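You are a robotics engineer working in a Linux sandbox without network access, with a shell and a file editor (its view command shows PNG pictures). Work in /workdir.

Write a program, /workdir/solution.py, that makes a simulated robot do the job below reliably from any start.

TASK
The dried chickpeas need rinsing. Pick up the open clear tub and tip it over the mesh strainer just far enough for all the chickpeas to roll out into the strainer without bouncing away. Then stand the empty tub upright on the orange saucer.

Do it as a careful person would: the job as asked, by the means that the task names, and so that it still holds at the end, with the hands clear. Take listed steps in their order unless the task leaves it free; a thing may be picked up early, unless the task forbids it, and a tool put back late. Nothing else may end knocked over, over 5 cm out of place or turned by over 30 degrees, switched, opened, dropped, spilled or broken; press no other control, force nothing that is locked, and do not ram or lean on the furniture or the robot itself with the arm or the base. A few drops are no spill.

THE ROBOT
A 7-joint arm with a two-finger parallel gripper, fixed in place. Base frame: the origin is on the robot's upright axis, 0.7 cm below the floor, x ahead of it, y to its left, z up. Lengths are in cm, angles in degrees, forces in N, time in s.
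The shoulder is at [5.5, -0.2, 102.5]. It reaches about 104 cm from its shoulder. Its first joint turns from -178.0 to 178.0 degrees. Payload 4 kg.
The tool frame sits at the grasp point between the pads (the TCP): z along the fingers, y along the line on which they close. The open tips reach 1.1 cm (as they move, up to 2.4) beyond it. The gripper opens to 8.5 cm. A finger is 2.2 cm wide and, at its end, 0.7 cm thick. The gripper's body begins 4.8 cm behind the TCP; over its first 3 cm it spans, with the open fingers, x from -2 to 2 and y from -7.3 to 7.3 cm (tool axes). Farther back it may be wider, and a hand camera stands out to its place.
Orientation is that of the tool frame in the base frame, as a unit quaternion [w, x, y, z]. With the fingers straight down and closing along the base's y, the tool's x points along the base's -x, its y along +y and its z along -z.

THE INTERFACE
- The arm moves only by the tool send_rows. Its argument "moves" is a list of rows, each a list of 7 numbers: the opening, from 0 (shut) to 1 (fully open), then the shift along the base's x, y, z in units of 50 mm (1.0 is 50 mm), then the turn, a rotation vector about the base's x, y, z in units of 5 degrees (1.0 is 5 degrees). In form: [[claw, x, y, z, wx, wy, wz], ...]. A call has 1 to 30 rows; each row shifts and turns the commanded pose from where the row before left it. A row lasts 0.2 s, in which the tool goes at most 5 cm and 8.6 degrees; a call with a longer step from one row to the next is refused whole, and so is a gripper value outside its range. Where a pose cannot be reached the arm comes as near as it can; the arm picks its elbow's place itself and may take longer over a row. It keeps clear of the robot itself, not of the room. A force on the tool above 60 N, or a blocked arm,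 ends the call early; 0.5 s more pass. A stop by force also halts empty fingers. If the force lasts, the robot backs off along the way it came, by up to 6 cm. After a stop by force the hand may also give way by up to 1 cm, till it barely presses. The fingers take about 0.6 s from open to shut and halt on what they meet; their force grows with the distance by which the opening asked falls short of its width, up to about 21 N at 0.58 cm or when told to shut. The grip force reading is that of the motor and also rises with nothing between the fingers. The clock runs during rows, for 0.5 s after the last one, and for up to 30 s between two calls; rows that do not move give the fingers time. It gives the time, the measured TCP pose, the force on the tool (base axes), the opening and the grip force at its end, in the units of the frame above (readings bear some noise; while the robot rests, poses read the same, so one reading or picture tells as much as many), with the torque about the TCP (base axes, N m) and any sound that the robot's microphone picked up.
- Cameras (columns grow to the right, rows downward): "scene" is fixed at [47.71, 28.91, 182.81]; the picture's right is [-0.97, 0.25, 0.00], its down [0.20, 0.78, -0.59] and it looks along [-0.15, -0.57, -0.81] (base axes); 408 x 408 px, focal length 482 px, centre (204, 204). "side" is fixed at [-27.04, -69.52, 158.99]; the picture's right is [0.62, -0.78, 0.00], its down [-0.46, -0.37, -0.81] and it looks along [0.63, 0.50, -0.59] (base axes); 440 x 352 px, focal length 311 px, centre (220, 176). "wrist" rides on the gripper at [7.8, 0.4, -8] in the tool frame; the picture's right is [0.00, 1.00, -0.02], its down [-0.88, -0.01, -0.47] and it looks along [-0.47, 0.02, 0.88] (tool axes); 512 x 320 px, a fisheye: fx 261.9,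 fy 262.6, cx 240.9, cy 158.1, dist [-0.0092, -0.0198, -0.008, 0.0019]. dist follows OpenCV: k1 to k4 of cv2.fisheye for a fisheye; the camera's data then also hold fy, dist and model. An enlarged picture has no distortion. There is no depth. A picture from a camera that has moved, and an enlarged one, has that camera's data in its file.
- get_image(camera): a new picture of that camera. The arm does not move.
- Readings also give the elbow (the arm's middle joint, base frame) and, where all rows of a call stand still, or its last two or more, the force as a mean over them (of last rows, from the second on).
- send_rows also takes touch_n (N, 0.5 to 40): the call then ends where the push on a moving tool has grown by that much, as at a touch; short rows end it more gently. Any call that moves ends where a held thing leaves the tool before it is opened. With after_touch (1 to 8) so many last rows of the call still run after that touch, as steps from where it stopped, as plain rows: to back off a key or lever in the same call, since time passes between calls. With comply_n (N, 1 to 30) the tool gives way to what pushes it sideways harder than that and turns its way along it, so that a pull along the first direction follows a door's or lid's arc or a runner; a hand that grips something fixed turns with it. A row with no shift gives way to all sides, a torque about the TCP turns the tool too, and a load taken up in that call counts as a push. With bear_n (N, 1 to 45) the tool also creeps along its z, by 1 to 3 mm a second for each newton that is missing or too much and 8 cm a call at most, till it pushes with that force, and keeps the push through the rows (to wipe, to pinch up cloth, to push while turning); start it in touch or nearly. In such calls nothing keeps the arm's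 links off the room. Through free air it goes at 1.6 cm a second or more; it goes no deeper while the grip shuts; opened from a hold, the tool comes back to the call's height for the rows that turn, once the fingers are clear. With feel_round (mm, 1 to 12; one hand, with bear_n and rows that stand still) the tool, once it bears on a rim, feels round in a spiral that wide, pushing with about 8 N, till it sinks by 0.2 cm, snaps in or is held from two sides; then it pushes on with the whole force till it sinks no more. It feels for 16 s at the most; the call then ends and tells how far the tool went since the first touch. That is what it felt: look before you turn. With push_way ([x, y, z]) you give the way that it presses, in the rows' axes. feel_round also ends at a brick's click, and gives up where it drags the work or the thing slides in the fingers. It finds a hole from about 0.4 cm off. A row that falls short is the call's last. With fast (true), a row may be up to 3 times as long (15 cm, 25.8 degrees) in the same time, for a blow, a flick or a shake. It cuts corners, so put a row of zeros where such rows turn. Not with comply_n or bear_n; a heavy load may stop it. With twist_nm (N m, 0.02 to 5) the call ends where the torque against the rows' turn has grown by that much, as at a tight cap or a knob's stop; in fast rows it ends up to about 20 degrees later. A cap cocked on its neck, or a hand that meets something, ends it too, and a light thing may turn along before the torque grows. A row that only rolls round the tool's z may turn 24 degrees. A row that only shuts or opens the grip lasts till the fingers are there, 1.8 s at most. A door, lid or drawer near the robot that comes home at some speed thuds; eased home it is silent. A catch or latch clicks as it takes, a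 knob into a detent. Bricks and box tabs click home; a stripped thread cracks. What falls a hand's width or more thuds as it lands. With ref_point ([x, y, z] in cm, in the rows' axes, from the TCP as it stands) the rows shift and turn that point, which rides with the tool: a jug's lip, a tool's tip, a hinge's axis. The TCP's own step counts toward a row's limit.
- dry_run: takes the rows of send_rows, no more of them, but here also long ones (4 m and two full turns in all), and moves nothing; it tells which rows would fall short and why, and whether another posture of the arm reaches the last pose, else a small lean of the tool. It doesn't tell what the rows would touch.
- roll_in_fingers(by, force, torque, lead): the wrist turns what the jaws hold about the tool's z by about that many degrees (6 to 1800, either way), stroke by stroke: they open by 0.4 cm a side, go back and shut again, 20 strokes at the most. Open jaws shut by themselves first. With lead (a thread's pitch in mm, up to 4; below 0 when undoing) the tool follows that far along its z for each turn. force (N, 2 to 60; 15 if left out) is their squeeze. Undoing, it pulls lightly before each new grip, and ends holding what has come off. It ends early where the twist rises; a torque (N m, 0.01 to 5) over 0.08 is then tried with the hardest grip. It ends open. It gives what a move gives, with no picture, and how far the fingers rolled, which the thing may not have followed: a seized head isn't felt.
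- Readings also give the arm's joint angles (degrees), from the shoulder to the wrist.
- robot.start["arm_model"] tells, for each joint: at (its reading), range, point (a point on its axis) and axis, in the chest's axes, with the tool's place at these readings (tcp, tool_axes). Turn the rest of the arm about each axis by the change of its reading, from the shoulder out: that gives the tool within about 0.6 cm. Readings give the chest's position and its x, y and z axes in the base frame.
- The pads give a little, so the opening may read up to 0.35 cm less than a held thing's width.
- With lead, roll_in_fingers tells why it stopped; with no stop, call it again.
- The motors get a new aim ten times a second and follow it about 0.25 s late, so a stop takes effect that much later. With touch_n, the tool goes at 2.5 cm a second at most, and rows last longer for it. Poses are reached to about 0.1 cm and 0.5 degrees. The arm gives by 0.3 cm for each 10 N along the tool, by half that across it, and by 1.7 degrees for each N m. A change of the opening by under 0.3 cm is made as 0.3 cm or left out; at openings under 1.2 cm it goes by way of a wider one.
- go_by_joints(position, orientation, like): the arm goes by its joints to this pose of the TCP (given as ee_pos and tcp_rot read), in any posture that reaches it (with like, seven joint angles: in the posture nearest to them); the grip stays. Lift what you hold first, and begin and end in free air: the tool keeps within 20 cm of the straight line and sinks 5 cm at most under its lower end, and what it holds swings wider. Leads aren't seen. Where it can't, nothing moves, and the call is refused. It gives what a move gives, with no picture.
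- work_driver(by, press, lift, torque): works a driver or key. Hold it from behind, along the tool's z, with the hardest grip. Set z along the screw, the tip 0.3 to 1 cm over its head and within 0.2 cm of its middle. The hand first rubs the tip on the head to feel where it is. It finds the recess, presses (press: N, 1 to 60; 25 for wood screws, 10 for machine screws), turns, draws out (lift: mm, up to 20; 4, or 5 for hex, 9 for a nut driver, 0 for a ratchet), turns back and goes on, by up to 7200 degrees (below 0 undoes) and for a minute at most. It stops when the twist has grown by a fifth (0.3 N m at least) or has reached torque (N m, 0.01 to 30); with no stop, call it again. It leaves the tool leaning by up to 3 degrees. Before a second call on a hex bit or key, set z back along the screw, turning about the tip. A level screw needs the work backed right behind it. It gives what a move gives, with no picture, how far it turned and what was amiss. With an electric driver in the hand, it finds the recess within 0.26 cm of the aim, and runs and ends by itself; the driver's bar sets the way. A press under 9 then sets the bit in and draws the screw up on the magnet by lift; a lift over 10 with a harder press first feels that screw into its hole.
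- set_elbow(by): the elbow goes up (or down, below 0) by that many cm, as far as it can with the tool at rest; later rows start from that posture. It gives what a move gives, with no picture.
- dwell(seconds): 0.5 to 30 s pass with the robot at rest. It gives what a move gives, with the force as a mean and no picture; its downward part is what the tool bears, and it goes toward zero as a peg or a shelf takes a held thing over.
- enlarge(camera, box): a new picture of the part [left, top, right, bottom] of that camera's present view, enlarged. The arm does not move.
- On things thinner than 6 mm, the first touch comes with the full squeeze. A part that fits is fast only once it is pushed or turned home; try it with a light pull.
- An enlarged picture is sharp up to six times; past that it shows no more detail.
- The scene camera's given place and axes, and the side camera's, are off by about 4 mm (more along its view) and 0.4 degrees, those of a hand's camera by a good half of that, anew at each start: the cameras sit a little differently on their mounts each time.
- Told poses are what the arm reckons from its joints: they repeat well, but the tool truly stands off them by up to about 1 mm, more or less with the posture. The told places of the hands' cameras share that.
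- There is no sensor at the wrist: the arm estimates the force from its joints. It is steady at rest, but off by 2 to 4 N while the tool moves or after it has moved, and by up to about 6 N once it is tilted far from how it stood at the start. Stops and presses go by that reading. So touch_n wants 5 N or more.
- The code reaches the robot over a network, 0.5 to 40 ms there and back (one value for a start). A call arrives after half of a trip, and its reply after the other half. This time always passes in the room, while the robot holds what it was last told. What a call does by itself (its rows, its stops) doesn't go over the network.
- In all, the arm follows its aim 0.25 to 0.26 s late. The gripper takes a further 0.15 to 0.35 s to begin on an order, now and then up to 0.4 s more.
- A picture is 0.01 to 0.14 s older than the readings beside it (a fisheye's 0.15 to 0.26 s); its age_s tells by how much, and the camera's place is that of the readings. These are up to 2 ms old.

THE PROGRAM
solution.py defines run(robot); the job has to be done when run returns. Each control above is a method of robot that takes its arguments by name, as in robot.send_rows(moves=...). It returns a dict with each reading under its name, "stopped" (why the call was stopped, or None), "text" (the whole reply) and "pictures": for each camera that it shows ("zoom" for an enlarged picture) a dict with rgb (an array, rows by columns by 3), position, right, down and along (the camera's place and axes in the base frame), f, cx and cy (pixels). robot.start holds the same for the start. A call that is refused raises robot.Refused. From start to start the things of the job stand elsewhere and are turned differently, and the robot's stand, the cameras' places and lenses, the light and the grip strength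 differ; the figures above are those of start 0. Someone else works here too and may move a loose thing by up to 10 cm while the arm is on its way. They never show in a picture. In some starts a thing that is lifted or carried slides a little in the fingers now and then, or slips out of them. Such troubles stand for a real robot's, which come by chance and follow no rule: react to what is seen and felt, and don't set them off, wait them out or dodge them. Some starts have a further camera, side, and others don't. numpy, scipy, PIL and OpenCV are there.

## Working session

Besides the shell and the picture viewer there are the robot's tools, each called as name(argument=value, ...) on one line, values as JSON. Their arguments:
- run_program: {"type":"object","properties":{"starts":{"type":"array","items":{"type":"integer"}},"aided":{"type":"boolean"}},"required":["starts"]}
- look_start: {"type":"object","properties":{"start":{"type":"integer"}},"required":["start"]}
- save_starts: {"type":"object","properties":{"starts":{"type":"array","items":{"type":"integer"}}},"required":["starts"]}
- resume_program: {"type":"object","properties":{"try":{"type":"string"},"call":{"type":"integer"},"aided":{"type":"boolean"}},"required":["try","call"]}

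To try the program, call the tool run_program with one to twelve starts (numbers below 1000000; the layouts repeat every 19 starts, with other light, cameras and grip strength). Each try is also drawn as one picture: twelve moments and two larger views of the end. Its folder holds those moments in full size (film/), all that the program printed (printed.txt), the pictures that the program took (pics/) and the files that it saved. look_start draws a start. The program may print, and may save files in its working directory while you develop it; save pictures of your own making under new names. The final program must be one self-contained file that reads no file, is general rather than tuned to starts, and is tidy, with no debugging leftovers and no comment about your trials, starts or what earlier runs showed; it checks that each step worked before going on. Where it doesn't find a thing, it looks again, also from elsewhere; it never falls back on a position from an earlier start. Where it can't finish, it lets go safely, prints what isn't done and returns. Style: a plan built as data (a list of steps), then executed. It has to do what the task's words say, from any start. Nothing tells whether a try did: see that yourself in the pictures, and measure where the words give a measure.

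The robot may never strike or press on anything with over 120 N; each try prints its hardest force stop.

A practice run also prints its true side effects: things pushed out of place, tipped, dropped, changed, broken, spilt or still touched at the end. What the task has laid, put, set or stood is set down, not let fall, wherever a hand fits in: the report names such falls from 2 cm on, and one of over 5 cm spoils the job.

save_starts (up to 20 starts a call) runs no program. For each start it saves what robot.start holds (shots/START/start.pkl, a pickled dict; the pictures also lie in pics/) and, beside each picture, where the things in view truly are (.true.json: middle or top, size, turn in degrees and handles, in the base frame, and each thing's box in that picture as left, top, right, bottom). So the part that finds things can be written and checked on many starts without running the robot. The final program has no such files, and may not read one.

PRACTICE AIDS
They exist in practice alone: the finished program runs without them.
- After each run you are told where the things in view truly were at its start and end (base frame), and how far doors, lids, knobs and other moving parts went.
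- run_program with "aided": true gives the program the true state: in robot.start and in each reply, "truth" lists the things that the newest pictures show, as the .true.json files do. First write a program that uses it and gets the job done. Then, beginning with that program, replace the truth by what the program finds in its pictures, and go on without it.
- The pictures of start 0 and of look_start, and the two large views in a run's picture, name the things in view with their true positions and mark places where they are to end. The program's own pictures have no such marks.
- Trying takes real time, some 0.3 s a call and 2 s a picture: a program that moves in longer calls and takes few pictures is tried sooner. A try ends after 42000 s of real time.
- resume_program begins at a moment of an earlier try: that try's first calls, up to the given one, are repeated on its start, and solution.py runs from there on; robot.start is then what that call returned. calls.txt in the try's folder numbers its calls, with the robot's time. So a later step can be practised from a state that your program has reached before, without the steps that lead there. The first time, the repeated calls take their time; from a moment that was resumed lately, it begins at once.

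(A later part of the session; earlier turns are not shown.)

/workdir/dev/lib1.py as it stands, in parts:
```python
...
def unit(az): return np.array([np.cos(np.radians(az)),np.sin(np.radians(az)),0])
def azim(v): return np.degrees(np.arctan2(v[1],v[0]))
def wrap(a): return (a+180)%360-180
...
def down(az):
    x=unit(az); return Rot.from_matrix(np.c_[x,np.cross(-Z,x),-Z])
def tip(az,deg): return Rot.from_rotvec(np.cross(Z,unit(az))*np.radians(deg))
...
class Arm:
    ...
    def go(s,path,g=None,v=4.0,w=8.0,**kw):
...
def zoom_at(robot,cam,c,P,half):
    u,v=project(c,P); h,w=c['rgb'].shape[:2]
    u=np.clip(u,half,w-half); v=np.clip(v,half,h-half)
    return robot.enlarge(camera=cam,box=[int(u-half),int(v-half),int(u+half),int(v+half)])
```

```bash
cd /workdir; cut -c1-300 runs/00[45]*/printed.txt
```

```text
t 4.5 go [ 42.4 -34.2 108.1] err 0.05 None [-52.5, 27.4, -16.2, 65.4, 7.3, 88.4, -5.6] [17.3, -15.6, 139.9] [-0.4, 0.8, -0.5] 0.0 16.9 None
1 -30 every row is in reach
1 -20 every row is in reach
1 -10 every row is in reach
1 0 every row is in reach
1 10 every row is in reach
1 20 every row is in reach
1 30 every row is in reach
1 45 every row is in reach
-1 -30 every row is in reach
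-1 -20 every row is in reach
-1 -10 every row is in reach
-1 0 every row is in reach
-1 10 every row is in reach
-1 20 every row is in reach
-1 30 every row is in reach
-1 45 every row is in reach
RUN 1 0 every row is in reach
t 7.3 go [ 47.2 -35.8 108.1] err 0.07 None [-40.6, 37.9, -1.9, 46.3, 3.4, 100.4, -68.3] [25.31, -17.18, 135.69] [-1.4, -1.2, -1.6] 0.0 17.1 None
t 10.0 go [ 59.  -17.4 110.1] err 0.14 None [-23.3, 5.1, -5.2, 116.6, 3.1, 3.4, -93.1] [9.11, -1.92, 144.39] [3.1, -1.6, -2.8] 0.0 16.9 None
t 11.6 go [ 59.  -17.4 108.1] err 0.03 None [-19.3, 18.1, -1.0, 138.9, 0.0, -56.8, -89.4] [18.1, -4.81, 142.52] [3.1, 2.0, -2.1] 0.0 16.8 None
t 12.9 go [ 59.  -17.4 111.1] err 0.03 None [-19.3, 34.5, -1.1, 142.8, 0.2, -97.3, -89.6] [28.32, -8.4, 137.19] [2.9, 1.0, -3.8] 0.0 17.4 None
t 15.3 go [ 59.  -17.4 110.1] err 0.04 None [-23.6, 5.2, -5.4, 116.6, 3.1, 3.2, -92.7] [9.2, -1.99, 144.4] [1.0, 0.0, -0.7] 0.0 17.2 None
t 19.9 go [ 42.4 -34.2 108.1] err 0.15 None [-51.1, 27.2, -13.8, 65.5, 6.4, 88.1, -4.7] [17.6, -15.2, 140.0] [-0.5, 1.5, 1.0] 0.0 17.0 None
RUN 1 30 every row is in reach
t 21.7 go [ 47.3 -33.2 108.1] err 0.06 None [-38.8, 33.6, -4.7, 53.9, 6.4, 95.7, -42.7] [23.8, -15.01, 137.5] [-0.4, -1.3, 0.3] 0.0 17.3 None
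t 24.4 go [ 59.1 -16.4 110.1] err 0.06 None [-74.0, 16.9, -45.7, 107.7, -55.8, 29.9, -1.6] [8.59, -11.49, 142.9] [1.2, 1.0, -0.5] 0.0 17.4 None
t 26.5 go [ 59.1 -16.4 108.1] err 0.04 None [-83.9, 37.0, -55.6, 125.4, -120.2, 38.2, 81.3] [7.8, -24.81, 136.41] [2.6, 2.5, -1.2] 0.0 17.1 None
t 27.9 go [ 59.1 -16.4 111.1] err 0.08 None [-80.1, 51.0, -52.1, 128.8, -124.3, 61.6, 100.9] [10.8, -32.01, 129.4] [1.1, 2.4, -2.0] 0.0 17.0 None
t 31.1 go [ 59.1 -16.4 110.1] err 0.08 None [-77.1, 18.2, -50.5, 107.6, -52.2, 28.2, -4.6] [8.1, -12.49, 142.61] [3.4, 1.1, -0.4] 0.0 16.9 None
t 35.0 go [ 42.4 -34.2 108.1] err 0.08 None [-53.0, 27.1, -17.0, 65.8, 7.7, 87.9, -5.8] [17.02, -15.51, 140.0] [1.0, -0.9, 1.6] 0.0 16.8 None
RUN -1 0 every row is in reach
t 38.7 go [ 47.2 -35.8 108.1] err 0.08 None [-53.8, 42.1, -38.0, 45.1, 25.4, 103.5, 99.4] [21.9, -22.9, 134.01] [-1.0, 1.3, -0.4] 0.0 16.4 None
t 41.6 go [ 59.  -17.4 110.1] err 0.10 None [-42.9, 6.3, -27.0, 115.7, 44.0, 5.3, 47.4] [8.8, -3.41, 144.3] [2.1, 1.4, -0.1] 0.0 16.6 None
t 44.9 go [ 59.  -17.4 108.1] err 0.13 None [-12.4, 18.2, 8.0, 139.2, 2.9, -57.5, 86.5] [18.8, -3.41, 142.42] [1.6, 0.5, 0.2] 0.0 17.2 None
t 46.4 go [ 59.  -17.4 111.1] err 0.12 None [-12.2, 34.6, 7.8, 143.2, -0.6, -97.5, 85.4] [29.3, -5.61, 137.09] [2.1, 2.3, -2.5] 0.0 17.0 None
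t 48.9 go [ 59.  -17.4 110.1] err 0.10 None [-26.5, 5.5, -8.6, 116.3, 10.7, 3.3, 79.4] [9.29, -2.19, 144.39] [1.7, 0.0, -0.7] 0.0 17.0 None
t 54.7 go [ 42.4 -34.2 108.1] err 0.13 None [-37.0, 26.1, 10.9, 66.6, -4.7, 87.6, 4.0] [20.5, -11.6, 140.19] [-0.7, -2.1, -1.2] 0.0 17.0 None
RUN -1 20 every row is in reach
t 58.9 go [ 47.4 -34.1 108.1] err 0.07 None [-44.4, 36.1, -15.8, 50.6, 12.3, 98.2, 124.9] [23.31, -17.72, 136.59] [-0.3, -0.5, -0.1] 0.0 17.6 None
t 61.5 go [ 59.1 -16.7 110.1] err 0.06 None [-82.7, 17.6, -62.3, 111.4, -41.2, 14.3, 156.3] [6.7, -12.2, 142.69] [1.7, 0.2, -0.2] 0.0 17.3 None
t 63.2 go [ 59.1 -16.7 108.1] err 0.02 None [-88.9, 59.9, -87.5, 131.9, -9.3, -36.8, 157.4] [5.62, -36.1, 124.1] [1.6, -0.6, -1.4] 0.0 17.1 None
t 64.5 go [ 59.1 -16.7 111.1] err 0.07 None [-85.0, 74.5, -81.4, 135.2, 21.5, -53.2, 149.8] [8.49, -40.29, 114.31] [1.7, 2.1, -1.8] 0.0 17.0 None
t 66.9 go [ 59.1 -16.7 110.1] err 0.05 None [-87.0, 21.1, -70.4, 111.4, -18.9, 11.4, 136.1] [5.8, -14.6, 141.99] [1.5, 0.3, -0.3] 0.0 16.8 None
t 73.1 go [ 42.4 -34.2 108.1] err 0.09 None [-45.0, 26.3, -2.7, 65.9, 1.1, 87.8, -0.6] [18.78, -13.6, 140.2] [0.4, 0.1, 0.1] 0.0 16.8 None
t 4.3 go [ 46.5 -29.3 108.3] err 0.15 None [-35.4, 26.4, 1.1, 65.5, -0.5, 88.2, 0.4] [20.89, -11.29, 140.18] [0.0, -0.8, 0.1] 0.0 17.0 None
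1 -30 every row is in reach
1 -20 every row is in reach
1 -10 every row is in reach
1 0 every row is in reach
1 10 every row is in reach
1 20 every row is in reach
1 30 every row is in reach
1 45 every row is in reach
-1 -30 every row is in reach
-1 -20 every row is in reach
-1 -10 every row is in reach
-1 0 every row is in reach
-1 10 every row is in reach
-1 20 every row is in reach
-1 30 every row is in reach
-1 45 every row is in reach
RUN 1 0 every row is in reach
t 6.8 go [ 51.4 -30.2 108.3] err 0.04 None [-26.5, 37.9, 15.4, 46.4, -7.0, 101.0, -62.5] [29.01, -12.11, 135.6] [-1.1, 0.1, -0.3] 0.0 17.6 None
t 9.8 go [ 70.2 -12.3 110.3] err 0.14 None [-7.1, 16.6, 4.9, 101.3, -12.5, 7.2, -78.3] [17.88, -2.0, 142.78] [2.2, 0.6, -1.7] 0.0 17.8 None
t 11.3 go [ 70.2 -12.3 108.3] err 0.08 None [-22.1, 26.7, -14.6, 122.0, -3.7, -48.1, -81.4] [23.2, -7.6, 140.1] [1.2, 1.9, -1.6] 0.0 17.2 None
t 12.6 go [ 70.2 -12.3 111.3] err 0.11 None [-21.4, 38.3, -14.1, 125.2, 1.1, -82.3, -81.6] [29.9, -10.0, 135.62] [1.4, 1.6, -3.5] 0.0 16.5 None
t 14.9 go [ 70.2 -12.3 110.3] err 0.12 None [-5.7, 16.8, 6.8, 101.5, -18.3, 6.6, -72.5] [18.11, -1.8, 142.69] [2.1, 2.0, -2.6] 0.0 17.9 None
t 19.8 go [ 46.5 -29.3 108.3] err 0.10 None [-34.9, 26.1, 1.7, 65.7, -0.4, 88.0, 0.8] [20.9, -11.08, 140.2] [0.9, -0.8, 0.2] 0.0 17.3 None
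RUN 1 30 every row is in reach
t 21.5 go [ 51.3 -27.6 108.3] err 0.13 None [-24.9, 33.7, 9.8, 53.4, -1.7, 96.4, -37.9] [27.0, -10.39, 137.42] [-1.8, -2.5, 0.3] 0.0 17.5 None
t 24.2 go [ 70.1 -11.2 110.3] err 0.08 None [-44.8, 25.2, -27.5, 91.4, -47.8, 31.5, -12.7] [18.12, -12.91, 140.7] [1.7, 1.4, -1.3] 0.0 17.2 None
t 26.3 go [ 70.1 -11.2 108.3] err 0.15 None [-74.3, 78.0, -96.3, 109.5, -47.4, -20.6, 33.0] [15.89, -39.81, 111.9] [1.0, 0.4, -2.3] 0.0 17.5 None
t 27.6 go [ 70.1 -11.2 111.3] err 0.07 None [-70.6, 102.3, -108.0, 111.8, -23.8, -21.4, 34.0] [18.4, -39.28, 94.11] [-0.6, 0.8, -1.7] 0.0 17.6 None
t 30.3 go [ 70.1 -11.2 110.3] err 0.08 None [-44.9, 25.2, -27.2, 92.0, -50.3, 31.3, -10.1] [18.09, -12.9, 140.7] [0.9, 0.2, -2.5] 0.0 17.3 None
t 34.3 go [ 46.5 -29.3 108.3] err 0.09 None [-35.2, 26.0, 1.4, 65.8, -0.6, 87.8, 0.4] [20.8, -11.1, 140.32] [-1.3, -0.7, -0.2] 0.0 17.8 None
RUN -1 0 every row is in reach
t 38.0 go [ 51.4 -30.2 108.3] err 0.10 None [-40.2, 39.4, -20.1, 45.3, 14.1, 101.7, 105.3] [25.89, -17.61, 135.12] [-1.4, -1.6, -0.2] 0.0 17.1 None
t 40.9 go [ 70.2 -12.3 110.3] err 0.11 None [-26.5, 18.2, -20.5, 100.6, 44.4, 9.7, 49.0] [17.31, -6.3, 142.48] [2.4, 0.3, -1.7] 0.0 17.8 None
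t 43.7 go [ 70.2 -12.3 108.3] err 0.08 None [18.8, 29.7, 40.8, 123.4, 13.1, -50.2, 63.8] [26.3, 6.19, 138.79] [1.7, 1.6, -1.9] 0.0 17.5 None
t 45.7 go [ 70.2 -12.3 111.3] err 0.14 None [16.8, 42.3, 39.2, 126.2, -1.0, -81.8, 64.8] [33.6, 7.59, 133.31] [1.8, 1.9, -4.1] 0.0 17.7 None
t 49.7 go [ 70.2 -12.3 110.3] err 0.13 None [-18.0, 17.1, -9.1, 101.4, 23.1, 6.9, 68.2] [17.5, -4.3, 142.7] [1.7, 1.2, -2.7] 0.0 17.4 None
t 56.5 go [ 46.5 -29.3 108.3] err 0.14 None [-29.5, 26.3, 11.6, 65.5, -5.4, 88.8, 4.6] [22.12, -9.71, 140.1] [0.1, -0.5, -0.9] 0.0 17.1 None
RUN -1 20 every row is in reach
t 60.6 go [ 51.5 -28.5 108.3] err 0.06 None [-36.8, 36.5, -15.2, 49.6, 11.8, 99.0, 124.8] [25.59, -15.39, 136.4] [-1.2, -1.7, -0.2] 0.0 17.6 None
t 63.5 go [ 70.2 -11.6 110.3] err 0.10 None [-54.3, 26.4, -46.8, 96.4, -18.7, 14.7, 134.8] [16.11, -15.31, 140.4] [1.4, 1.9, -0.2] 0.0 17.5 None
t 64.9 go [ 70.2 -11.6 108.3] err 0.18 None [-70.5, 56.5, -76.5, 115.3, -1.3, -28.1, 146.3] [16.6, -33.1, 126.2] [1.1, 1.0, -2.0] 0.0 16.8 None
t 66.2 go [ 70.2 -11.6 111.3] err 0.11 None [-70.0, 76.9, -81.4, 118.4, 22.9, -44.0, 148.0] [18.89, -38.7, 112.59] [1.6, 2.5, -4.8] 0.0 17.8 None
t 69.2 go [ 70.2 -11.6 110.3] err 0.11 None [-54.3, 26.7, -47.0, 96.2, -17.4, 14.8, 134.0] [16.21, -15.51, 140.3] [2.5, 0.7, -1.4] 0.0 17.7 None
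t 75.5 go [ 46.5 -29.3 108.3] err 0.06 None [-30.3, 26.4, 10.5, 65.6, -5.0, 88.6, 3.9] [21.92, -9.89, 140.09] [-0.4, -0.9, -1.4] 0.0 18.0 None
```

```bash
cd /workdir; cat > dev/aided1.py <<'E'
def box(x,y,z):
    g=[np.linspace(a,b,max(2,int((b-a)/1.2)+1)) for a,b in (x,y,z)]
    return np.stack(np.meshgrid(*g),-1).reshape(-1,3)
def cyl(r,z):
    return np.array([r*unit(a)+Z*h for a in range(0,360,20) for h in np.arange(z[0],z[1]+.1,1.5)])
HAND=np.vstack([box((-1.2,1.2),(-3,3),(-3,2.4)),box((-2,2),(-5,5),(-5,-3)),box((-2,2),(-6.8,6.8),(-10,-5)),cyl(4.6,(-35,-8)),
   box((4,11),(-2,2),(-12,-6.5)),box((4,9),(-4.8,4.8),(-19,-13)),box((-6.5,-4),(-2,2),(-14,-8.5))])
def gap(P,S):
    r=np.hypot(*(P[:,:2]-S[:2]).T); q=np.c_[r,P[:,2]-S[2]]
    a,b=np.array([12.3,-.3]),np.array([7.5,-12])
    t=np.clip((q-a)@(b-a)/((b-a)@(b-a)),0,1)
    return np.linalg.norm(q-a-t[:,None]*(b-a),axis=1).min()-.4
def run(robot):
    st=robot.start; a=Arm(robot); B=np.array([6,0,0.]); log=[]
    T={t['name']:t for t in st['truth']}
    c0=st['pictures']['wrist']; cam_t={k:a.R.inv().apply(c0[k]) for k in ('right','down','along')}; cam_p=a.R.inv().apply(c0['position']-a.p)
    def wristcam():
        c=dict(c0); c.update({k:a.R.apply(v) for k,v in cam_t.items()}); c['position']=a.p+a.R.apply(cam_p); return c
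    def snap(tag,cam,P=None,rad=None):
        if P is None: r=robot.get_image(camera=cam); pic=r['pictures'][cam]
        else:
            c=wristcam() if cam=='wrist' else st['pictures'][cam]
            r=zoom_at(robot,cam,c,P,min(159,c['f']*rad/np.linalg.norm(P-c['position']))); pic=r['pictures']['zoom']
        for t in r['truth']:
            if t['name'] in ('mesh strainer','saucer') and np.linalg.norm(np.subtract(t['centre'],T[t['name']]['centre']))>.3: print('MOVED',tag,t)
            if t['name'] in T: T[t['name']]=t
        log.append(dict(tag=tag,cam=cam,pic=pic,p=a.p,q=a.R.as_quat(),T=dict(T)))
    def tubstate(tag):
        t=T['food tub']; print('TUB',tag,t['centre'],t['yaw'],t['tilt'],'in hand',np.round(a.R.inv().apply(np.array(t['centre'])-a.p),1))
    C=lambda n:np.array(T[n]['centre'])
    def view(eye,target):
        b=azim(eye-B); v=target-eye; lean=28+np.degrees(np.arctan2(v@unit(b),-v[2]))
        R=tip(b+180,min(lean,35))*down(b); return eye-R.apply(cam_p),R
    def turn(p,R,cam,n=2):
        cur=azim(a.R.apply([1,0,0])); b0=azim(a.p-B); j=a.last['joint angles'][6]
        c_from=b0+j+wrap(cur-b0-j); b1=azim(p-B); c_to=b1+wrap(cam-b1)
        s0=(a.R*down(c_from).inv()).as_rotvec(); s1=(R*down(c_to).inv()).as_rotvec()
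        return [(a.p+(p-a.p)*k,Rot.from_rotvec(s0+(s1-s0)*k)*down(c_from+(c_to-c_from)*k)) for k in (.25,.5,.75,1)]
    try:
        tub,S,sa=C('food tub'),C('mesh strainer'),C('saucer'); z0=T['saucer']['foot_top_z'][0]
        snap('s_tub','scene',tub,12); snap('s_S','scene',S,18); snap('s_sa','scene',sa,11)
        for i,(tg,back,h) in enumerate(((sa,15,38),(S,20,45),(tub,3,33))):
            b=azim(tg-B)-(8 if i==1 else 0); r=min(np.linalg.norm((tg-B)[:2])-back,60)
            p,R=view(B+unit(b)*r+Z*(z0+h),tg)
            a.go(turn(p,R,b))
            snap(f'v{i}','wrist'); tubstate(i)
            snap(f'v{i}_tub','wrist',tub,12)
            if i!=1: snap(f'v{i}_sa','wrist',sa,10)
            else: snap(f'v{i}_S','wrist',S,17)
        for attempt in range(3):
            tub,S=C('food tub'),C('mesh strainer'); yaw=T['food tub']['yaw']; zr=T['food tub']['foot_top_z'][1]; S[2]=zs=T['mesh strainer']['foot_top_z'][1]
            cands=[]
            for k in range(4):
                out=yaw+90*k; half=(7.3,5.4)[k%2]
                g=tub+unit(out)*(half-.55); g[2]=zr-1
                for h in (1,-1):
                    cam=out-90*h; R=tip(out,5)*down(cam); P=g+R.apply(HAND)
                    reach=73.4-np.linalg.norm(g+R.apply([0,0,-31])-B-Z*102.5)
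                    psi=wrap(cam-azim(g-B)); clear=gap(P,S); far=((P-tub)@unit(azim(tub-B))).max()
                    cost=far+5*max(0,3-clear)+5*max(0,4-reach)+max(0,abs(psi)-150)+(k%2==0)*1
                    cands.append((cost,k,h,g,R,cam,half,out,reach,clear,psi))
            cost,k,h,g,R,cam,half,out,reach,clear,psi=min(cands,key=lambda c:c[0]); print('GRASP',round(cost,1),k,h,half,wrap(out),np.round([reach,clear,psi],1))
            up=R.apply([0,0,-1]); hi=g+Z*14; hi-=unit(azim(g-B))*max(0,np.linalg.norm((g-B)[:2])-54)
            a.go(turn(hi,R,cam)+[(g+up*7,R)],g=1)
            snap('pre','wrist'); snap('pre_tub','wrist',tub,11); tubstate('pre')
            if np.linalg.norm(C('food tub')-tub)<.4: break
            print('TUB MOVED'); a.go([(hi,R)])
        a.go([(a.p,R)],g=.35)
        a.go([(g,R)],v=1,touch_n=8)
        snap('at','wrist'); tubstate('at')
        a.go([(g,R)]*6,g=0)
        snap('shut','wrist'); tubstate('shut')
        Rt=Rot.from_euler('z',out+180,degrees=True); pt=np.r_[tub[:2],zr]
        hp,hR=Rt.inv().apply(g-pt),Rt.inv()*R
        def hand(p,Q): return p+Q.apply(hp),Q*hR
        def level(az): return Rot.from_euler('z',az,degrees=True)
        wide=12.7-half
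        TUB=np.array([[x*(half-s-c1),y*(wide-s-c2),z] for x in(1,-1) for y in(1,-1) for s,z in((0,0),(.45,-3),(.9,-6.2)) for c1,c2 in((0,2.3),(.6,.6),(2.3,0))])
        def inhand(tag):
            snap(tag,'wrist'); tubstate(tag)
            r=robot.enlarge(camera='wrist',box=[192,0,512,320] if h>0 else [0,0,320,320]); log.append(dict(log[-1],tag=tag+'_z',pic=r['pictures']['zoom']))
        a.go([(g+Z*3,R)],v=.6); inhand('lift')
        b=azim(tub-B); P=B+unit(b)*min(50,np.linalg.norm((tub-B)[:2]))+Z*(zs+9)
        beta=azim(S-B); d0=b+wrap(cam-b)-90*h; d1=beta-180*h
        mid=pt+(P-pt)*[.6,.6,1]
        a.go([hand(mid,Rt),hand(P,Rt)]+[hand(P,level(d0+(d1-d0)*k)) for k in np.linspace(0,1,9)[1:]],v=2,w=7)
        inhand('turned'); snap('turned_S','scene',S,20)
        S=C('mesh strainer'); S[2]=zs; d1=azim(S-B)-180*h; d=unit(d1)
        def pour(th):
            Q=tip(d1,th)*level(d1); u=Q.apply(TUB)@d; lip=Q.apply([half,0,0])
            p=S+d*min(-(u.max()+u.min())/2,max(-lip@d-.5,-7-u.min()))
            p[2]=zs-lip[2]-4
            if th<=35: p[2]=zs+3-Q.apply(TUB)[:,2].min()
            while True:
                q,R=hand(p,Q)
                if gap(np.vstack([p+Q.apply(TUB),q+R.apply(HAND)]),S)>1.8: break
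                p[2]+=.1
            if th%10==0: print('  pour',th,'lip',np.round([(p+lip-S)@d,(p+lip-S)[2]],1))
            return q,R
        a.go([pour(35)],v=2,w=4); a.go([pour(t) for t in (45,55,65)],v=1,w=3); inhand('p65')
        for th in (75,80,85,90,95,100,105):
            a.go([pour(th)]*3,w=.8); inhand(f'p{th}')
        snap('poured_S','scene',S,20)
        a.go([pour(t) for t in (95,85,75,65,55,45,35)],v=2,w=5); inhand('back35')
        a.go([hand(P,level(d1))],v=2.5,w=5)
        sa=C('saucer'); d2=azim(sa-B)
        a.go([hand(P,level(d1+(d2-d1)*k)) for k in np.linspace(0,1,9)[1:]],v=2,w=8); inhand('back0')
        for dz in (7,2):
            sa=C('saucer'); sa[2]=T['saucer']['foot_top_z'][1]+6.2
            a.go([hand(sa+Z*dz-unit(d2)*(dz-2),level(d2))],v=2); inhand(f'over{dz}')
        snap('over_s','scene',sa,14)
        sa=C('saucer'); sa[2]=T['saucer']['foot_top_z'][1]+6.2
        a.go([hand(sa-Z*.5,level(d2))],v=.3,touch_n=6); inhand('set')
        a.go([(a.p,a.R)]*5,g=.3); inhand('open')
        a.go([(a.p+a.R.apply([0,0,-5]),a.R)],v=1); a.go([(a.p+Z*7-unit(d2)*8,a.R)],g=1)
        snap('end','wrist'); snap('end_tub','wrist',sa-Z*3,12); tubstate('end'); snap('end_s','scene',sa-3*Z,12); snap('end_S','scene',S-6*Z,18); snap('end_side','side',sa-3*Z,12)
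    finally:
        pickle.dump(log,open('log.pkl','wb'))
E
cat dev/lib1.py dev/aided1.py > solution.py
```

```text
(no output)
```

run_program(starts=[0,5], aided=true)

```text
start 0: the program crashed; ended at 54 s after 54 calls; force stops 0; side effects: tub tipped; tub is still touched; picture: runs/006_start0/film.png
truly, at the start (base frame, cm): food tub middle [44.5, -34.5, 90.0], turned 144.0 degrees; mesh strainer middle [57.1, -16.8, 93.0], turned -34.0 degrees; saucer middle [16.8, -47.5, 87.7], turned -153.0 degrees
truly, at the end (base frame, cm): food tub middle [61.3, -18.1, 103.3], turned 163.0 degrees; mesh strainer middle [57.1, -16.8, 93.0], turned -34.0 degrees; saucer middle [16.8, -47.5, 87.7], turned -153.0 degrees; wine bottle middle [75.2, -24.6, 103.6], turned -98.0 degrees; wine bottle middle [67.3, -34.0, 103.6], turned -22.0 degrees; bottom light switch middle [67.5, -9.6, 136.6], turned to 20.0 degrees (shut 0.0, open 20.0); peppercorn jar middle [66.0, -43.7, 95.9], turned -53.0 degrees; middle light switch middle [67.5, -9.6, 139.0], turned to 20.0 degrees (shut 0.0, open 20.0); wine bottle middle [82.2, -33.4, 100.4], turned -60.0 degrees; top light switch middle [67.5, -9.6, 141.4], turned to 20.0 degrees (shut 0.0, open 20.0); bay leaf jar middle [76.9, -41.3, 94.4], turned -117.0 degrees; melamine plate middle [68.5, -51.2, 120.2], turned -49.0 degrees; melamine plate middle [65.1, -53.8, 119.4], turned -48.0 degrees; salt jar middle [68.1, -56.1, 95.1], turned -123.0 degrees; melamine plate middle [58.1, -59.3, 118.6], turned -50.0 degrees; annatto jar middle [82.7, -49.6, 92.9], turned -59.0 degrees
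truly, parts that move: bottom light switch turns from 0 (shut) to 20 (open) degrees: 20 at the start, 20 to 20 on the way, 20 at the end; middle light switch turns from 0 (shut) to 20 (open) degrees: 20 at the start, 20 to 20 on the way, 20 at the end; top light switch turns from 0 (shut) to 20 (open) degrees: 20 at the start, 20 to 20 on the way, 20 at the end
.7] -19.0 66 in hand [-0.1 -6.7  3.9]
t 40.3 go [ 59.1 -17.4 108.4] err 0.11 None [-75.5, 30.8, -77.5, 130.2, 142.4, 44.4, -36.6] [10.28, -20.61, 138.9] [2.7, 1.5, -2.1] 0.4 17.8 None
TUB p75 [60.3, -18.0, 100.9] -19.0 76 in hand [-0.1 -6.7  3.9]
  pour 80 lip [ 1.5 -4. ]
t 42.7 go [ 58.9 -17.4 108.8] err 0.09 None [-72.9, 35.4, -77.0, 134.2, 150.2, 55.3, -40.4] [12.0, -23.11, 137.11] [3.7, 0.5, -2.2] 0.4 18.2 None
TUB p80 [60.8, -18.1, 101.3] -18.0 82 in hand [-0.1 -6.7  3.9]
t 45.1 go [ 58.9 -17.4 109. ] err 0.06 None [-70.3, 39.9, -75.0, 137.1, 157.1, 64.8, -42.7] [14.0, -25.29, 135.1] [0.9, 1.1, -0.3] 0.4 18.1 None
TUB p85 [61.3, -18.3, 101.7] -25.0 86 in hand [-0.1 -6.7  3.8]
  pour 90 lip [-0.5 -4. ]
t 47.4 go [ 58.5 -17.3 109.2] err 0.10 None [-66.7, 44.0, -71.9, 140.1, 163.3, 75.2, -44.0] [16.5, -26.81, 133.21] [3.5, 0.9, -2.3] 0.4 17.9 None
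TUB p90 [61.5, -18.4, 102.2] 171.0 91 in hand [-0.1 -6.7  3.8]
t 49.8 go [ 57.4 -16.9 109.2] err 0.11 None [-63.2, 48.3, -68.2, 144.0, 169.8, 86.3, -44.5] [19.21, -28.09, 130.9] [2.9, 0.1, -2.4] 0.4 17.5 None
TUB p95 [60.9, -18.1, 102.4] 162.0 96 in hand [-0.1 -6.7  3.8]
  pour 100 lip [-0.5 -4. ]
t 51.4 go [ 56.2 -16.5 109.1] err 0.89 None [-65.8, 70.1, -85.8, 145.1, 171.9, 95.9, -18.4] [21.1, -36.4, 117.39] [1.1, 2.2, -1.9] 0.4 17.8 None
TUB p100 [60.9, -18.2, 102.6] 163.0 98 in hand [-0.1 -6.7  3.9]
t 54.4 go [ 55.  -16.1 109. ] err 2.35 None [-64.6, 67.7, -81.4, 145.0, 175.4, 97.0, -22.6] [21.6, -35.4, 119.0] [1.0, 2.4, -4.5] 0.4 18.1 None
t: 54.4
ee_pos: [57.23, -16.64, 109.71]
tcp_rot: [0.596, 0.551, 0.397, 0.43]
contact_force: [1.0, 2.4, -4.5]
mean force: [1.09, 2.29, -4.53]
moment: [-0.1, -1.0, -0.2]
grip_width: 0.4
finger_force: 18.1
joint angles: [-64.6, 67.7, -81.4, 145.0, 175.4, 97.0, -22.6]
elbow: [21.6, -35.4, 119.0]
joints allow a turn about the tool's z of: [160.0, -230.0]
chest position: [-0.0, -0.02, 102.48]
chest axes: [[1.0, 0.0, 0.0], [0.0, 1.0, 0.0], [0.0, 0.0, 1.0]]
Traceback (most recent call last):
  File "solution.py", line 149, in run
    a.go([pour(th)]*3,w=.8); inhand(f'p{th}')
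    ~~~~^^^^^^^^^^^^^^^^^^^
  File "solution.py", line 42, in go
    print(s.last['text']); raise RuntimeError('short')
                           ^^^^^^^^^^^^^^^^^^^^^^^^^^^
RuntimeError: short

start 5: the program ran to its end; ended at 85 s after 85 calls; force stops 0; side effects: none; picture: runs/006_start5/film.png
truly, at the start (base frame, cm): food tub middle [59.6, -35.8, 90.2], turned 160.0 degrees; mesh strainer middle [68.2, -11.9, 93.2], turned -55.0 degrees; saucer middle [43.7, -56.0, 87.9], turned -121.0 degrees
truly, at the end (base frame, cm): food tub middle [43.9, -56.1, 91.9], turned 124.0 degrees; mesh strainer middle [68.2, -11.9, 93.2], turned -55.0 degrees; saucer middle [43.7, -56.0, 87.9], turned -121.0 degrees; melamine plate middle [67.9, -60.8, 118.8], turned -43.0 degrees; lid middle [65.8, -65.1, 87.5], turned -92.0 degrees; melamine plate middle [74.1, -54.3, 118.8], turned -43.0 degrees
truly, parts that move: bottom light switch turns from 0 (shut) to 20 (open) degrees: 20 at the start, 20 to 20 on the way, 20 at the end; middle light switch turns from 0 (shut) to 20 (open) degrees: 20 at the start, 20 to 20 on the way, 20 at the end; top light switch turns from 0 (shut) to 20 (open) degrees: 20 at the start, 20 to 20 on the way, 20 at the end
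rr 0.06 None [-3.8, 30.6, 9.5, 128.6, 1.0, -69.0, 84.7] [27.39, -2.0, 138.61] [1.6, 1.4, -3.6] 0.39 18.8 None
TUB p95 [71.4, -12.6, 102.6] 169.0 96 in hand [-0.1 -6.8  2.9]
  pour 100 lip [-0.5 -4. ]
t 55.0 go [ 67.3 -11.7 109.3] err 0.04 None [-3.9, 34.6, 9.4, 131.6, 0.2, -80.8, 84.4] [29.9, -2.2, 137.09] [1.9, 1.7, -2.9] 0.39 18.7 None
TUB p100 [70.7, -12.4, 102.8] 170.0 101 in hand [-0.  -6.8  3. ]
t 57.4 go [ 66.1 -11.5 109.2] err 0.06 None [-5.2, 39.4, 8.1, 133.7, 0.0, -92.9, 84.8] [32.6, -2.97, 134.89] [2.3, 1.9, -2.7] 0.39 18.4 None
TUB p105 [70.0, -12.3, 103.0] 169.0 106 in hand [-0.1 -6.8  2.9]
t 62.6 go [ 72.8 -12.8 114.1] err 0.03 None [-16.2, 30.8, -10.7, 55.7, 7.4, 64.0, 86.2] [26.51, -6.48, 138.71] [0.8, 0.0, -1.5] 0.39 18.7 None
TUB back35 [68.6, -12.0, 108.1] -11.0 36 in hand [-0.  -6.7  3. ]
t 65.4 go [ 54.2 -29.  107.3] err 0.09 None [-33.4, 41.4, -8.6, 41.5, 7.1, 102.0, 107.0] [28.89, -15.71, 134.09] [-0.6, 0.1, -0.2] 0.39 18.4 None
t 72.8 go [ 43.8 -22.2 107.3] err 0.10 None [-7.0, 14.9, 29.1, 85.9, -5.5, 76.4, -109.8] [17.01, -2.01, 143.11] [1.1, -1.2, -1.4] 0.39 18.5 None
TUB back0 [47.7, -27.8, 104.8] 124.0 2 in hand [-0.  -6.7  3.1]
t 76.0 go [ 37.1 -46.3 101. ] err 0.08 None [-39.1, 33.5, 31.1, 70.8, -18.0, 74.9, -77.2] [23.79, -15.31, 137.4] [0.8, 0.7, -1.0] 0.39 19.1 None
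TUB over7 [41.1, -52.0, 98.6] 124.0 1 in hand [-0.1 -6.7  3. ]
t 77.5 go [ 39.9 -50.4  96. ] err 0.11 None [-42.1, 42.5, 29.7, 63.9, -21.0, 73.4, -76.9] [26.8, -19.7, 133.3] [-0.2, 0.1, -0.5] 0.39 18.7 None
TUB over2 [43.7, -56.2, 93.5] 124.0 2 in hand [ 0.  -6.7  3. ]
t 79.9 go [ 39.9 -50.4  93.5] err 0.74 stopped in row 9: the force on the tool changed by as much as was asked; the commanded pose now lies on the row's line, as far along as the tool got [-41.9, 43.1, 29.3, 65.9, -21.5, 70.6, -76.1] [27.1, -19.79, 132.98] [-0.4, -0.9, 0.4] 0.39 18.8 None
TUB set [44.0, -56.1, 92.0] 124.0 1 in hand [-0.1 -6.7  2.9]
t 81.8 go [ 40.  -50.4  94.2] err 0.10 None [-42.0, 43.3, 29.3, 65.5, -21.4, 71.3, -76.2] [27.2, -19.91, 132.9] [-1.4, -0.1, -0.4] 2.61 0.1 None
TUB open [43.9, -56.1, 91.9] 124.0 0 in hand [-0.  -6.8  2.9]
t 83.6 go [ 39.7 -50.   99.2] err 0.04 None [-42.2, 40.9, 30.1, 60.6, -20.3, 78.3, -77.4] [26.2, -19.1, 134.12] [-0.3, 0.3, -0.8] 2.61 0.1 None
t 85.2 go [ 35.3 -43.4 106.2] err 0.03 None [-37.2, 27.4, 32.3, 71.0, -15.3, 80.6, -78.1] [21.29, -12.4, 139.7] [1.0, -1.0, -1.2] 8.52 0.0 None
TUB end [43.9, -56.1, 91.9] 124.0 0 in hand [ -0.  -14.1  15.5]
```

```bash
cd /workdir; ls runs; cut -c1-250 runs/006*/printed.txt
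```

```text
002_start0
003_start5
005_start0
005_start5
006_start0
006_start5
t 4.5 go [ 13.5 -31.2 113.9] err 0.10 None [-83.7, -24.0, -3.4, 117.0, -4.2, 52.0, 4.7] [3.6, 17.0, 140.9] [1.5, -0.6, -1.7] 8.51 0.0 None
TUB 0 [44.5, -34.5, 90.0] 144.0 0 in hand [ -5.4 -29.5  25.5]
t 6.9 go [ 35.  -13.8 120.9] err 0.10 None [-83.1, -28.5, -24.0, 103.1, -30.1, 73.5, 33.3] [3.0, 20.09, 139.31] [-0.7, -0.6, -1.1] 8.51 0.1 None
TUB 1 [44.5, -34.5, 90.0] 144.0 0 in hand [-3.2 14.2 35.5]
t 9.1 go [ 41.1 -30.9 108.9] err 0.12 None [-98.3, 1.8, -56.9, 107.6, 1.6, 37.6, -0.7] [5.09, -0.71, 144.59] [0.9, 1.6, 0.1] 8.51 0.0 None
TUB 2 [44.5, -34.5, 90.0] 144.0 0 in hand [-6.4  0.5 18.4]
GRASP 0.8 0 -1 7.3 144.0 [ 26.4   3.9 -83.3]
t 12.5 go [ 38.5 -30.2  99.1] err 0.12 None [-70.2, 22.3, -37.7, 94.5, 15.2, 63.6, -97.1] [10.69, -14.9, 141.5] [-0.7, 0.6, 1.1] 8.51 0.0 None
TUB pre [44.5, -34.5, 90.0] 144.0 0 in hand [-0.  -6.7  9.7]
t 13.9 go [ 38.5 -30.1  99.1] err 0.07 None [-70.6, 22.1, -37.8, 94.9, 14.9, 62.9, -96.9] [10.49, -14.78, 141.6] [-0.7, 0.7, 0.3] 3.04 0.2 None
t 17.3 go [ 39.  -30.5  92.1] err 0.06 None [-68.0, 27.8, -35.2, 101.3, 19.7, 51.9, -101.0] [12.6, -18.09, 139.9] [-0.6, -0.4, 1.1] 3.04 0.0 None
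TUB at [44.5, -34.5, 90.0] 144.0 0 in hand [ 0.  -6.6  2.7]
t 19.0 go [ 39.  -30.5  92.1] err 0.11 None [-68.0, 27.6, -35.1, 101.2, 19.7, 51.9, -101.0] [12.6, -18.01, 139.89] [-0.5, 0.3, 0.8] 0.4 17.7 None
TUB shut [44.7, -34.6, 90.0] 144.0 0 in hand [-0.1 -6.8  2.8]
t 20.6 go [ 39.  -30.5  95.1] err 0.04 None [-68.3, 25.5, -35.7, 98.0, 17.5, 57.1, -99.1] [11.99, -16.79, 140.58] [0.3, 0.7, -2.3] 0.4 18.1 None
TUB lift [44.7, -34.5, 92.8] 144.0 2 in hand [-0.1 -6.7  2.9]
t 29.7 go [ 49.6 -35.5 107.1] err 0.08 None [-56.1, 51.2, -65.8, 41.1, 47.6, 110.2, 89.4] [23.28, -27.4, 129.29] [1.0, -2.5, -2.2] 0.4 17.4 None
TUB turned [43.0, -33.3, 103.8] -18.0 2 in hand [-0.1 -6.7  3.9]
t 32.6 go [ 61.6 -18.3 113.9] err 0.05 None [-61.2, 33.7, -78.2, 76.8, 48.3, 68.3, 58.0] [16.09, -20.51, 137.78] [1.4, 0.4, -1.1] 0.4 18.1 None
t 36.8 go [ 59.4 -17.6 107.4] err 0.06 None [-73.3, 21.8, -69.7, 122.2, 122.8, 25.5, -23.7] [9.4, -14.68, 141.79] [2.2, 1.7, -1.6] 0.4 17.6 None
TUB p65 [59.4, -17.7, 99.7] -19.0 66 in hand [-0.1 -6.7  3.9]
t 40.3 go [ 59.1 -17.4 108.4] err 0.11 None [-75.5, 30.8, -77.5, 130.2, 142.4, 44.4, -36.6] [10.28, -20.61, 138.9] [2.7, 1.5, -2.1] 0.4 17.8 None
TUB p75 [60.3, -18.0, 100.9] -19.0 76 in hand [-0.1 -6.7  3.9]
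  pour 80 lip [ 1.5 -4. ]
t 42.7 go [ 58.9 -17.4 108.8] err 0.09 None [-72.9, 35.4, -77.0, 134.2, 150.2, 55.3, -40.4] [12.0, -23.11, 137.11] [3.7, 0.5, -2.2] 0.4 18.2 None
TUB p80 [60.8, -18.1, 101.3] -18.0 82 in hand [-0.1 -6.7  3.9]
t 45.1 go [ 58.9 -17.4 109. ] err 0.06 None [-70.3, 39.9, -75.0, 137.1, 157.1, 64.8, -42.7] [14.0, -25.29, 135.1] [0.9, 1.1, -0.3] 0.4 18.1 None
TUB p85 [61.3, -18.3, 101.7] -25.0 86 in hand [-0.1 -6.7  3.8]
  pour 90 lip [-0.5 -4. ]
t 47.4 go [ 58.5 -17.3 109.2] err 0.10 None [-66.7, 44.0, -71.9, 140.1, 163.3, 75.2, -44.0] [16.5, -26.81, 133.21] [3.5, 0.9, -2.3] 0.4 17.9 None
TUB p90 [61.5, -18.4, 102.2] 171.0 91 in hand [-0.1 -6.7  3.8]
t 49.8 go [ 57.4 -16.9 109.2] err 0.11 None [-63.2, 48.3, -68.2, 144.0, 169.8, 86.3, -44.5] [19.21, -28.09, 130.9] [2.9, 0.1, -2.4] 0.4 17.5 None
TUB p95 [60.9, -18.1, 102.4] 162.0 96 in hand [-0.1 -6.7  3.8]
  pour 100 lip [-0.5 -4. ]
t 51.4 go [ 56.2 -16.5 109.1] err 0.89 None [-65.8, 70.1, -85.8, 145.1, 171.9, 95.9, -18.4] [21.1, -36.4, 117.39] [1.1, 2.2, -1.9] 0.4 17.8 None
TUB p100 [60.9, -18.2, 102.6] 163.0 98 in hand [-0.1 -6.7  3.9]
t 54.4 go [ 55.  -16.1 109. ] err 2.35 None [-64.6, 67.7, -81.4, 145.0, 175.4, 97.0, -22.6] [21.6, -35.4, 119.0] [1.0, 2.4, -4.5] 0.4 18.1 None
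t: 54.4
ee_pos: [57.23, -16.64, 109.71]
tcp_rot: [0.596, 0.551, 0.397, 0.43]
contact_force: [1.0, 2.4, -4.5]
mean force: [1.09, 2.29, -4.53]
moment: [-0.1, -1.0, -0.2]
grip_width: 0.4
finger_force: 18.1
joint angles: [-64.6, 67.7, -81.4, 145.0, 175.4, 97.0, -22.6]
elbow: [21.6, -35.4, 119.0]
joints allow a turn about the tool's z of: [160.0, -230.0]
chest position: [-0.0, -0.02, 102.48]
chest axes: [[1.0, 0.0, 0.0], [0.0, 1.0, 0.0], [0.0, 0.0, 1.0]]
Traceback (most recent call last):
  File "solution.py", line 149, in run
    a.go([pour(th)]*3,w=.8); inhand(f'p{th}')
    ~~~~^^^^^^^^^^^^^^^^^^^
  File "solution.py", line 42, in go
    print(s.last['text']); raise RuntimeError('short')
                           ^^^^^^^^^^^^^^^^^^^^^^^^^^^
RuntimeError: short
t 4.7 go [ 35.1 -42.3 113.9] err 0.01 None [-33.0, 2.9, 24.1, 97.1, -2.5, 45.1, 1.9] [7.69, -1.79, 144.48] [1.1, 1.1, -2.1] 8.52 0.1 None
TUB 0 [59.6, -35.8, 90.2] 160.0 0 in hand [ -6.9 -23.8  24.3]
t 7.6 go [ 46.  -13.1 120.9] err 0.14 None [-14.2, -9.5, 2.6, 95.5, 2.2, 59.2, -2.8] [-0.77, 1.2, 144.01] [2.2, 1.8, -1.8] 8.52 0.1 None
TUB 1 [59.6, -35.8, 90.2] 160.0 0 in hand [-0.9 16.8 36.7]
t 10.4 go [ 55.2 -32.2 108.9] err 0.20 None [-23.5, 14.6, 12.7, 92.0, -6.5, 38.6, 4.9] [15.71, -4.79, 143.2] [2.1, -0.5, -1.2] 8.52 0.3 None
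TUB 2 [59.6, -35.8, 90.2] 160.0 0 in hand [-6.2  0.8 18.7]
GRASP 1.1 0 -1 7.3 160.0 [ 14.3   7.2 -74.7]
t 13.9 go [ 52.7 -33.3  99.3] err 0.11 None [-22.1, 36.3, 27.4, 68.3, -18.4, 74.8, -61.6] [29.12, -10.0, 136.21] [0.1, -0.4, 0.1] 8.52 0.0 None
TUB pre [59.6, -35.8, 90.2] 160.0 0 in hand [-0.1 -6.6  9.6]
t 15.3 go [ 52.6 -33.4  99.2] err 0.06 None [-22.3, 36.2, 27.2, 68.4, -18.7, 74.7, -61.3] [28.98, -10.1, 136.31] [0.6, -0.3, -0.6] 2.91 0.0 None
t 18.6 go [ 53.3 -33.5  92.3] err 0.10 None [-21.8, 40.0, 26.2, 74.9, -20.2, 64.5, -59.9] [31.1, -10.71, 134.5] [0.5, 0.0, 0.9] 2.97 0.0 None
TUB at [59.6, -35.8, 90.2] 160.0 0 in hand [ 0.1 -6.5  2.7]
t 20.5 go [ 53.3 -33.5  92.3] err 0.13 None [-22.2, 39.6, 26.1, 75.3, -20.7, 64.3, -59.7] [30.8, -10.81, 134.72] [0.2, 0.0, 0.8] 0.39 19.3 None
TUB shut [59.8, -35.8, 90.2] 160.0 0 in hand [-0.1 -6.7  2.9]
t 22.7 go [ 53.3 -33.5  95.3] err 0.23 None [-22.2, 39.0, 26.6, 71.2, -19.5, 69.6, -60.6] [30.5, -10.71, 134.99] [0.3, 0.7, -1.6] 0.39 18.8 None
TUB lift [59.8, -35.9, 92.6] 160.0 2 in hand [-0.  -6.7  3. ]
t 32.7 go [ 54.2 -29.  107.3] err 0.06 None [-32.2, 41.4, -5.5, 41.2, 5.2, 102.4, 107.8] [29.22, -15.3, 134.13] [-0.8, -2.2, 0.1] 0.39 18.8 None
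TUB turned [47.4, -27.7, 105.0] -11.0 2 in hand [-0.  -6.7  3. ]
t 35.8 go [ 72.8 -12.8 114.1] err 0.10 None [-14.9, 30.2, -8.0, 56.8, 5.8, 62.9, 87.1] [26.19, -5.91, 138.92] [1.5, -0.6, -1.6] 0.39 18.5 None
t 39.9 go [ 70.6 -12.4 107.6] err 0.19 None [-8.9, 19.3, 2.8, 108.1, 9.5, -7.7, 80.2] [19.71, -2.7, 142.18] [1.8, 1.1, -3.1] 0.39 19.1 None
TUB p65 [69.9, -12.1, 100.4] -11.0 67 in hand [-0.  -6.7  3. ]
t 43.4 go [ 70.2 -12.3 108.6] err 0.15 None [-4.5, 20.3, 8.4, 116.0, 5.1, -26.1, 83.2] [20.59, -1.69, 141.89] [1.5, 0.9, -3.5] 0.39 18.7 None
TUB p75 [70.7, -12.6, 101.2] -11.0 76 in hand [-0.1 -6.8  2.9]
  pour 80 lip [ 1.5 -4. ]
t 45.7 go [ 70.1 -12.3 109. ] err 0.07 None [-4.4, 21.7, 8.8, 119.6, 4.6, -36.1, 83.6] [21.6, -1.71, 141.5] [2.8, 1.4, -3.9] 0.39 18.8 None
TUB p80 [71.1, -12.5, 101.7] -11.0 81 in hand [-0.1 -6.7  2.9]
t 48.0 go [ 70.  -12.2 109.2] err 0.04 None [-3.7, 24.4, 9.4, 122.6, 2.7, -47.0, 84.7] [23.41, -1.69, 140.7] [2.2, 1.7, -3.7] 0.39 18.6 None
TUB p85 [71.7, -12.7, 102.0] -9.0 87 in hand [-0.1 -6.8  3. ]
  pour 90 lip [-0.5 -4. ]
t 50.4 go [ 69.7 -12.2 109.4] err 0.03 None [-4.0, 27.3, 9.5, 125.2, 2.7, -57.4, 84.5] [25.29, -1.87, 139.8] [2.4, 1.2, -3.0] 0.39 18.7 None
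TUB p90 [71.9, -12.7, 102.3] 162.0 91 in hand [-0.1 -6.8  2.9]
t 52.7 go [ 68.5 -12.  109.4] err 0.06 None [-3.8, 30.6, 9.5, 128.6, 1.0, -69.0, 84.7] [27.39, -2.0, 138.61] [1.6, 1.4, -3.6] 0.39 18.8 None
TUB p95 [71.4, -12.6, 102.6] 169.0 96 in hand [-0.1 -6.8  2.9]
  pour 100 lip [-0.5 -4. ]
t 55.0 go [ 67.3 -11.7 109.3] err 0.04 None [-3.9, 34.6, 9.4, 131.6, 0.2, -80.8, 84.4] [29.9, -2.2, 137.09] [1.9, 1.7, -2.9] 0.39 18.7 None
TUB p100 [70.7, -12.4, 102.8] 170.0 101 in hand [-0.  -6.8  3. ]
t 57.4 go [ 66.1 -11.5 109.2] err 0.06 None [-5.2, 39.4, 8.1, 133.7, 0.0, -92.9, 84.8] [32.6, -2.97, 134.89] [2.3, 1.9, -2.7] 0.39 18.4 None
TUB p105 [70.0, -12.3, 103.0] 169.0 106 in hand [-0.1 -6.8  2.9]
t 62.6 go [ 72.8 -12.8 114.1] err 0.03 None [-16.2, 30.8, -10.7, 55.7, 7.4, 64.0, 86.2] [26.51, -6.48, 138.71] [0.8, 0.0, -1.5] 0.39 18.7 None
TUB back35 [68.6, -12.0, 108.1] -11.0 36 in hand [-0.  -6.7  3. ]
t 65.4 go [ 54.2 -29.  107.3] err 0.09 None [-33.4, 41.4, -8.6, 41.5, 7.1, 102.0, 107.0] [28.89, -15.71, 134.09] [-0.6, 0.1, -0.2] 0.39 18.4 None
t 72.8 go [ 43.8 -22.2 107.3] err 0.10 None [-7.0, 14.9, 29.1, 85.9, -5.5, 76.4, -109.8] [17.01, -2.01, 143.11] [1.1, -1.2, -1.4] 0.39 18.5 None
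TUB back0 [47.7, -27.8, 104.8] 124.0 2 in hand [-0.  -6.7  3.1]
t 76.0 go [ 37.1 -46.3 101. ] err 0.08 None [-39.1, 33.5, 31.1, 70.8, -18.0, 74.9, -77.2] [23.79, -15.31, 137.4] [0.8, 0.7, -1.0] 0.39 19.1 None
TUB over7 [41.1, -52.0, 98.6] 124.0 1 in hand [-0.1 -6.7  3. ]
t 77.5 go [ 39.9 -50.4  96. ] err 0.11 None [-42.1, 42.5, 29.7, 63.9, -21.0, 73.4, -76.9] [26.8, -19.7, 133.3] [-0.2, 0.1, -0.5] 0.39 18.7 None
TUB over2 [43.7, -56.2, 93.5] 124.0 2 in hand [ 0.  -6.7  3. ]
t 79.9 go [ 39.9 -50.4  93.5] err 0.74 stopped in row 9: the force on the tool changed by as much as was asked; the commanded pose now lies on the row's line, as far along as the tool got [-41.9, 43.1, 29.3, 65.9, -21.5, 70.6, -76.1] [27.1, -19.79, 1
TUB set [44.0, -56.1, 92.0] 124.0 1 in hand [-0.1 -6.7  2.9]
t 81.8 go [ 40.  -50.4  94.2] err 0.10 None [-42.0, 43.3, 29.3, 65.5, -21.4, 71.3, -76.2] [27.2, -19.91, 132.9] [-1.4, -0.1, -0.4] 2.61 0.1 None
TUB open [43.9, -56.1, 91.9] 124.0 0 in hand [-0.  -6.8  2.9]
t 83.6 go [ 39.7 -50.   99.2] err 0.04 None [-42.2, 40.9, 30.1, 60.6, -20.3, 78.3, -77.4] [26.2, -19.1, 134.12] [-0.3, 0.3, -0.8] 2.61 0.1 None
t 85.2 go [ 35.3 -43.4 106.2] err 0.03 None [-37.2, 27.4, 32.3, 71.0, -15.3, 80.6, -78.1] [21.29, -12.4, 139.7] [1.0, -1.0, -1.2] 8.52 0.0 None
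TUB end [43.9, -56.1, 91.9] 124.0 0 in hand [ -0.  -14.1  15.5]
```

```bash
cd /workdir; cat > dev/showlog.py <<'E'
import sys,cv2,numpy as np,pickle,re
cols=int(sys.argv[1]); W=int(sys.argv[2]); pat=sys.argv[3]; ims=[]
for d in sys.argv[4:]:
    for e in pickle.load(open(d+'/log.pkl','rb')):
        if not re.fullmatch(pat,e['tag']): continue
        im=e['pic']['rgb'][:,:,::-1].copy(); s=W/im.shape[1]; im=cv2.resize(im,None,fx=s,fy=s,interpolation=cv2.INTER_CUBIC if s>1 else cv2.INTER_AREA)
        cv2.putText(im,d.split('start')[-1]+' '+e['tag'],(3,14),0,0.5,(0,0,255),1); ims.append(im[:,:W])
rows=[]
for i in range(0,len(ims),cols):
    r=ims[i:i+cols]; H=max(x.shape[0] for x in r)
    row=np.zeros((H,W*cols,3),np.uint8)
    for j,x in enumerate(r): row[:x.shape[0],j*W:j*W+x.shape[1]]=x
    rows.append(row)
cv2.imwrite('dev/m.png',np.vstack(rows))
E
python3 dev/showlog.py 4 420 'pre|at|lift|turned|p\d+|back\d+|over\d|set|end|end_s|end_S|end_side|turned_S' runs/006_start5
```

```text
(no output)
```

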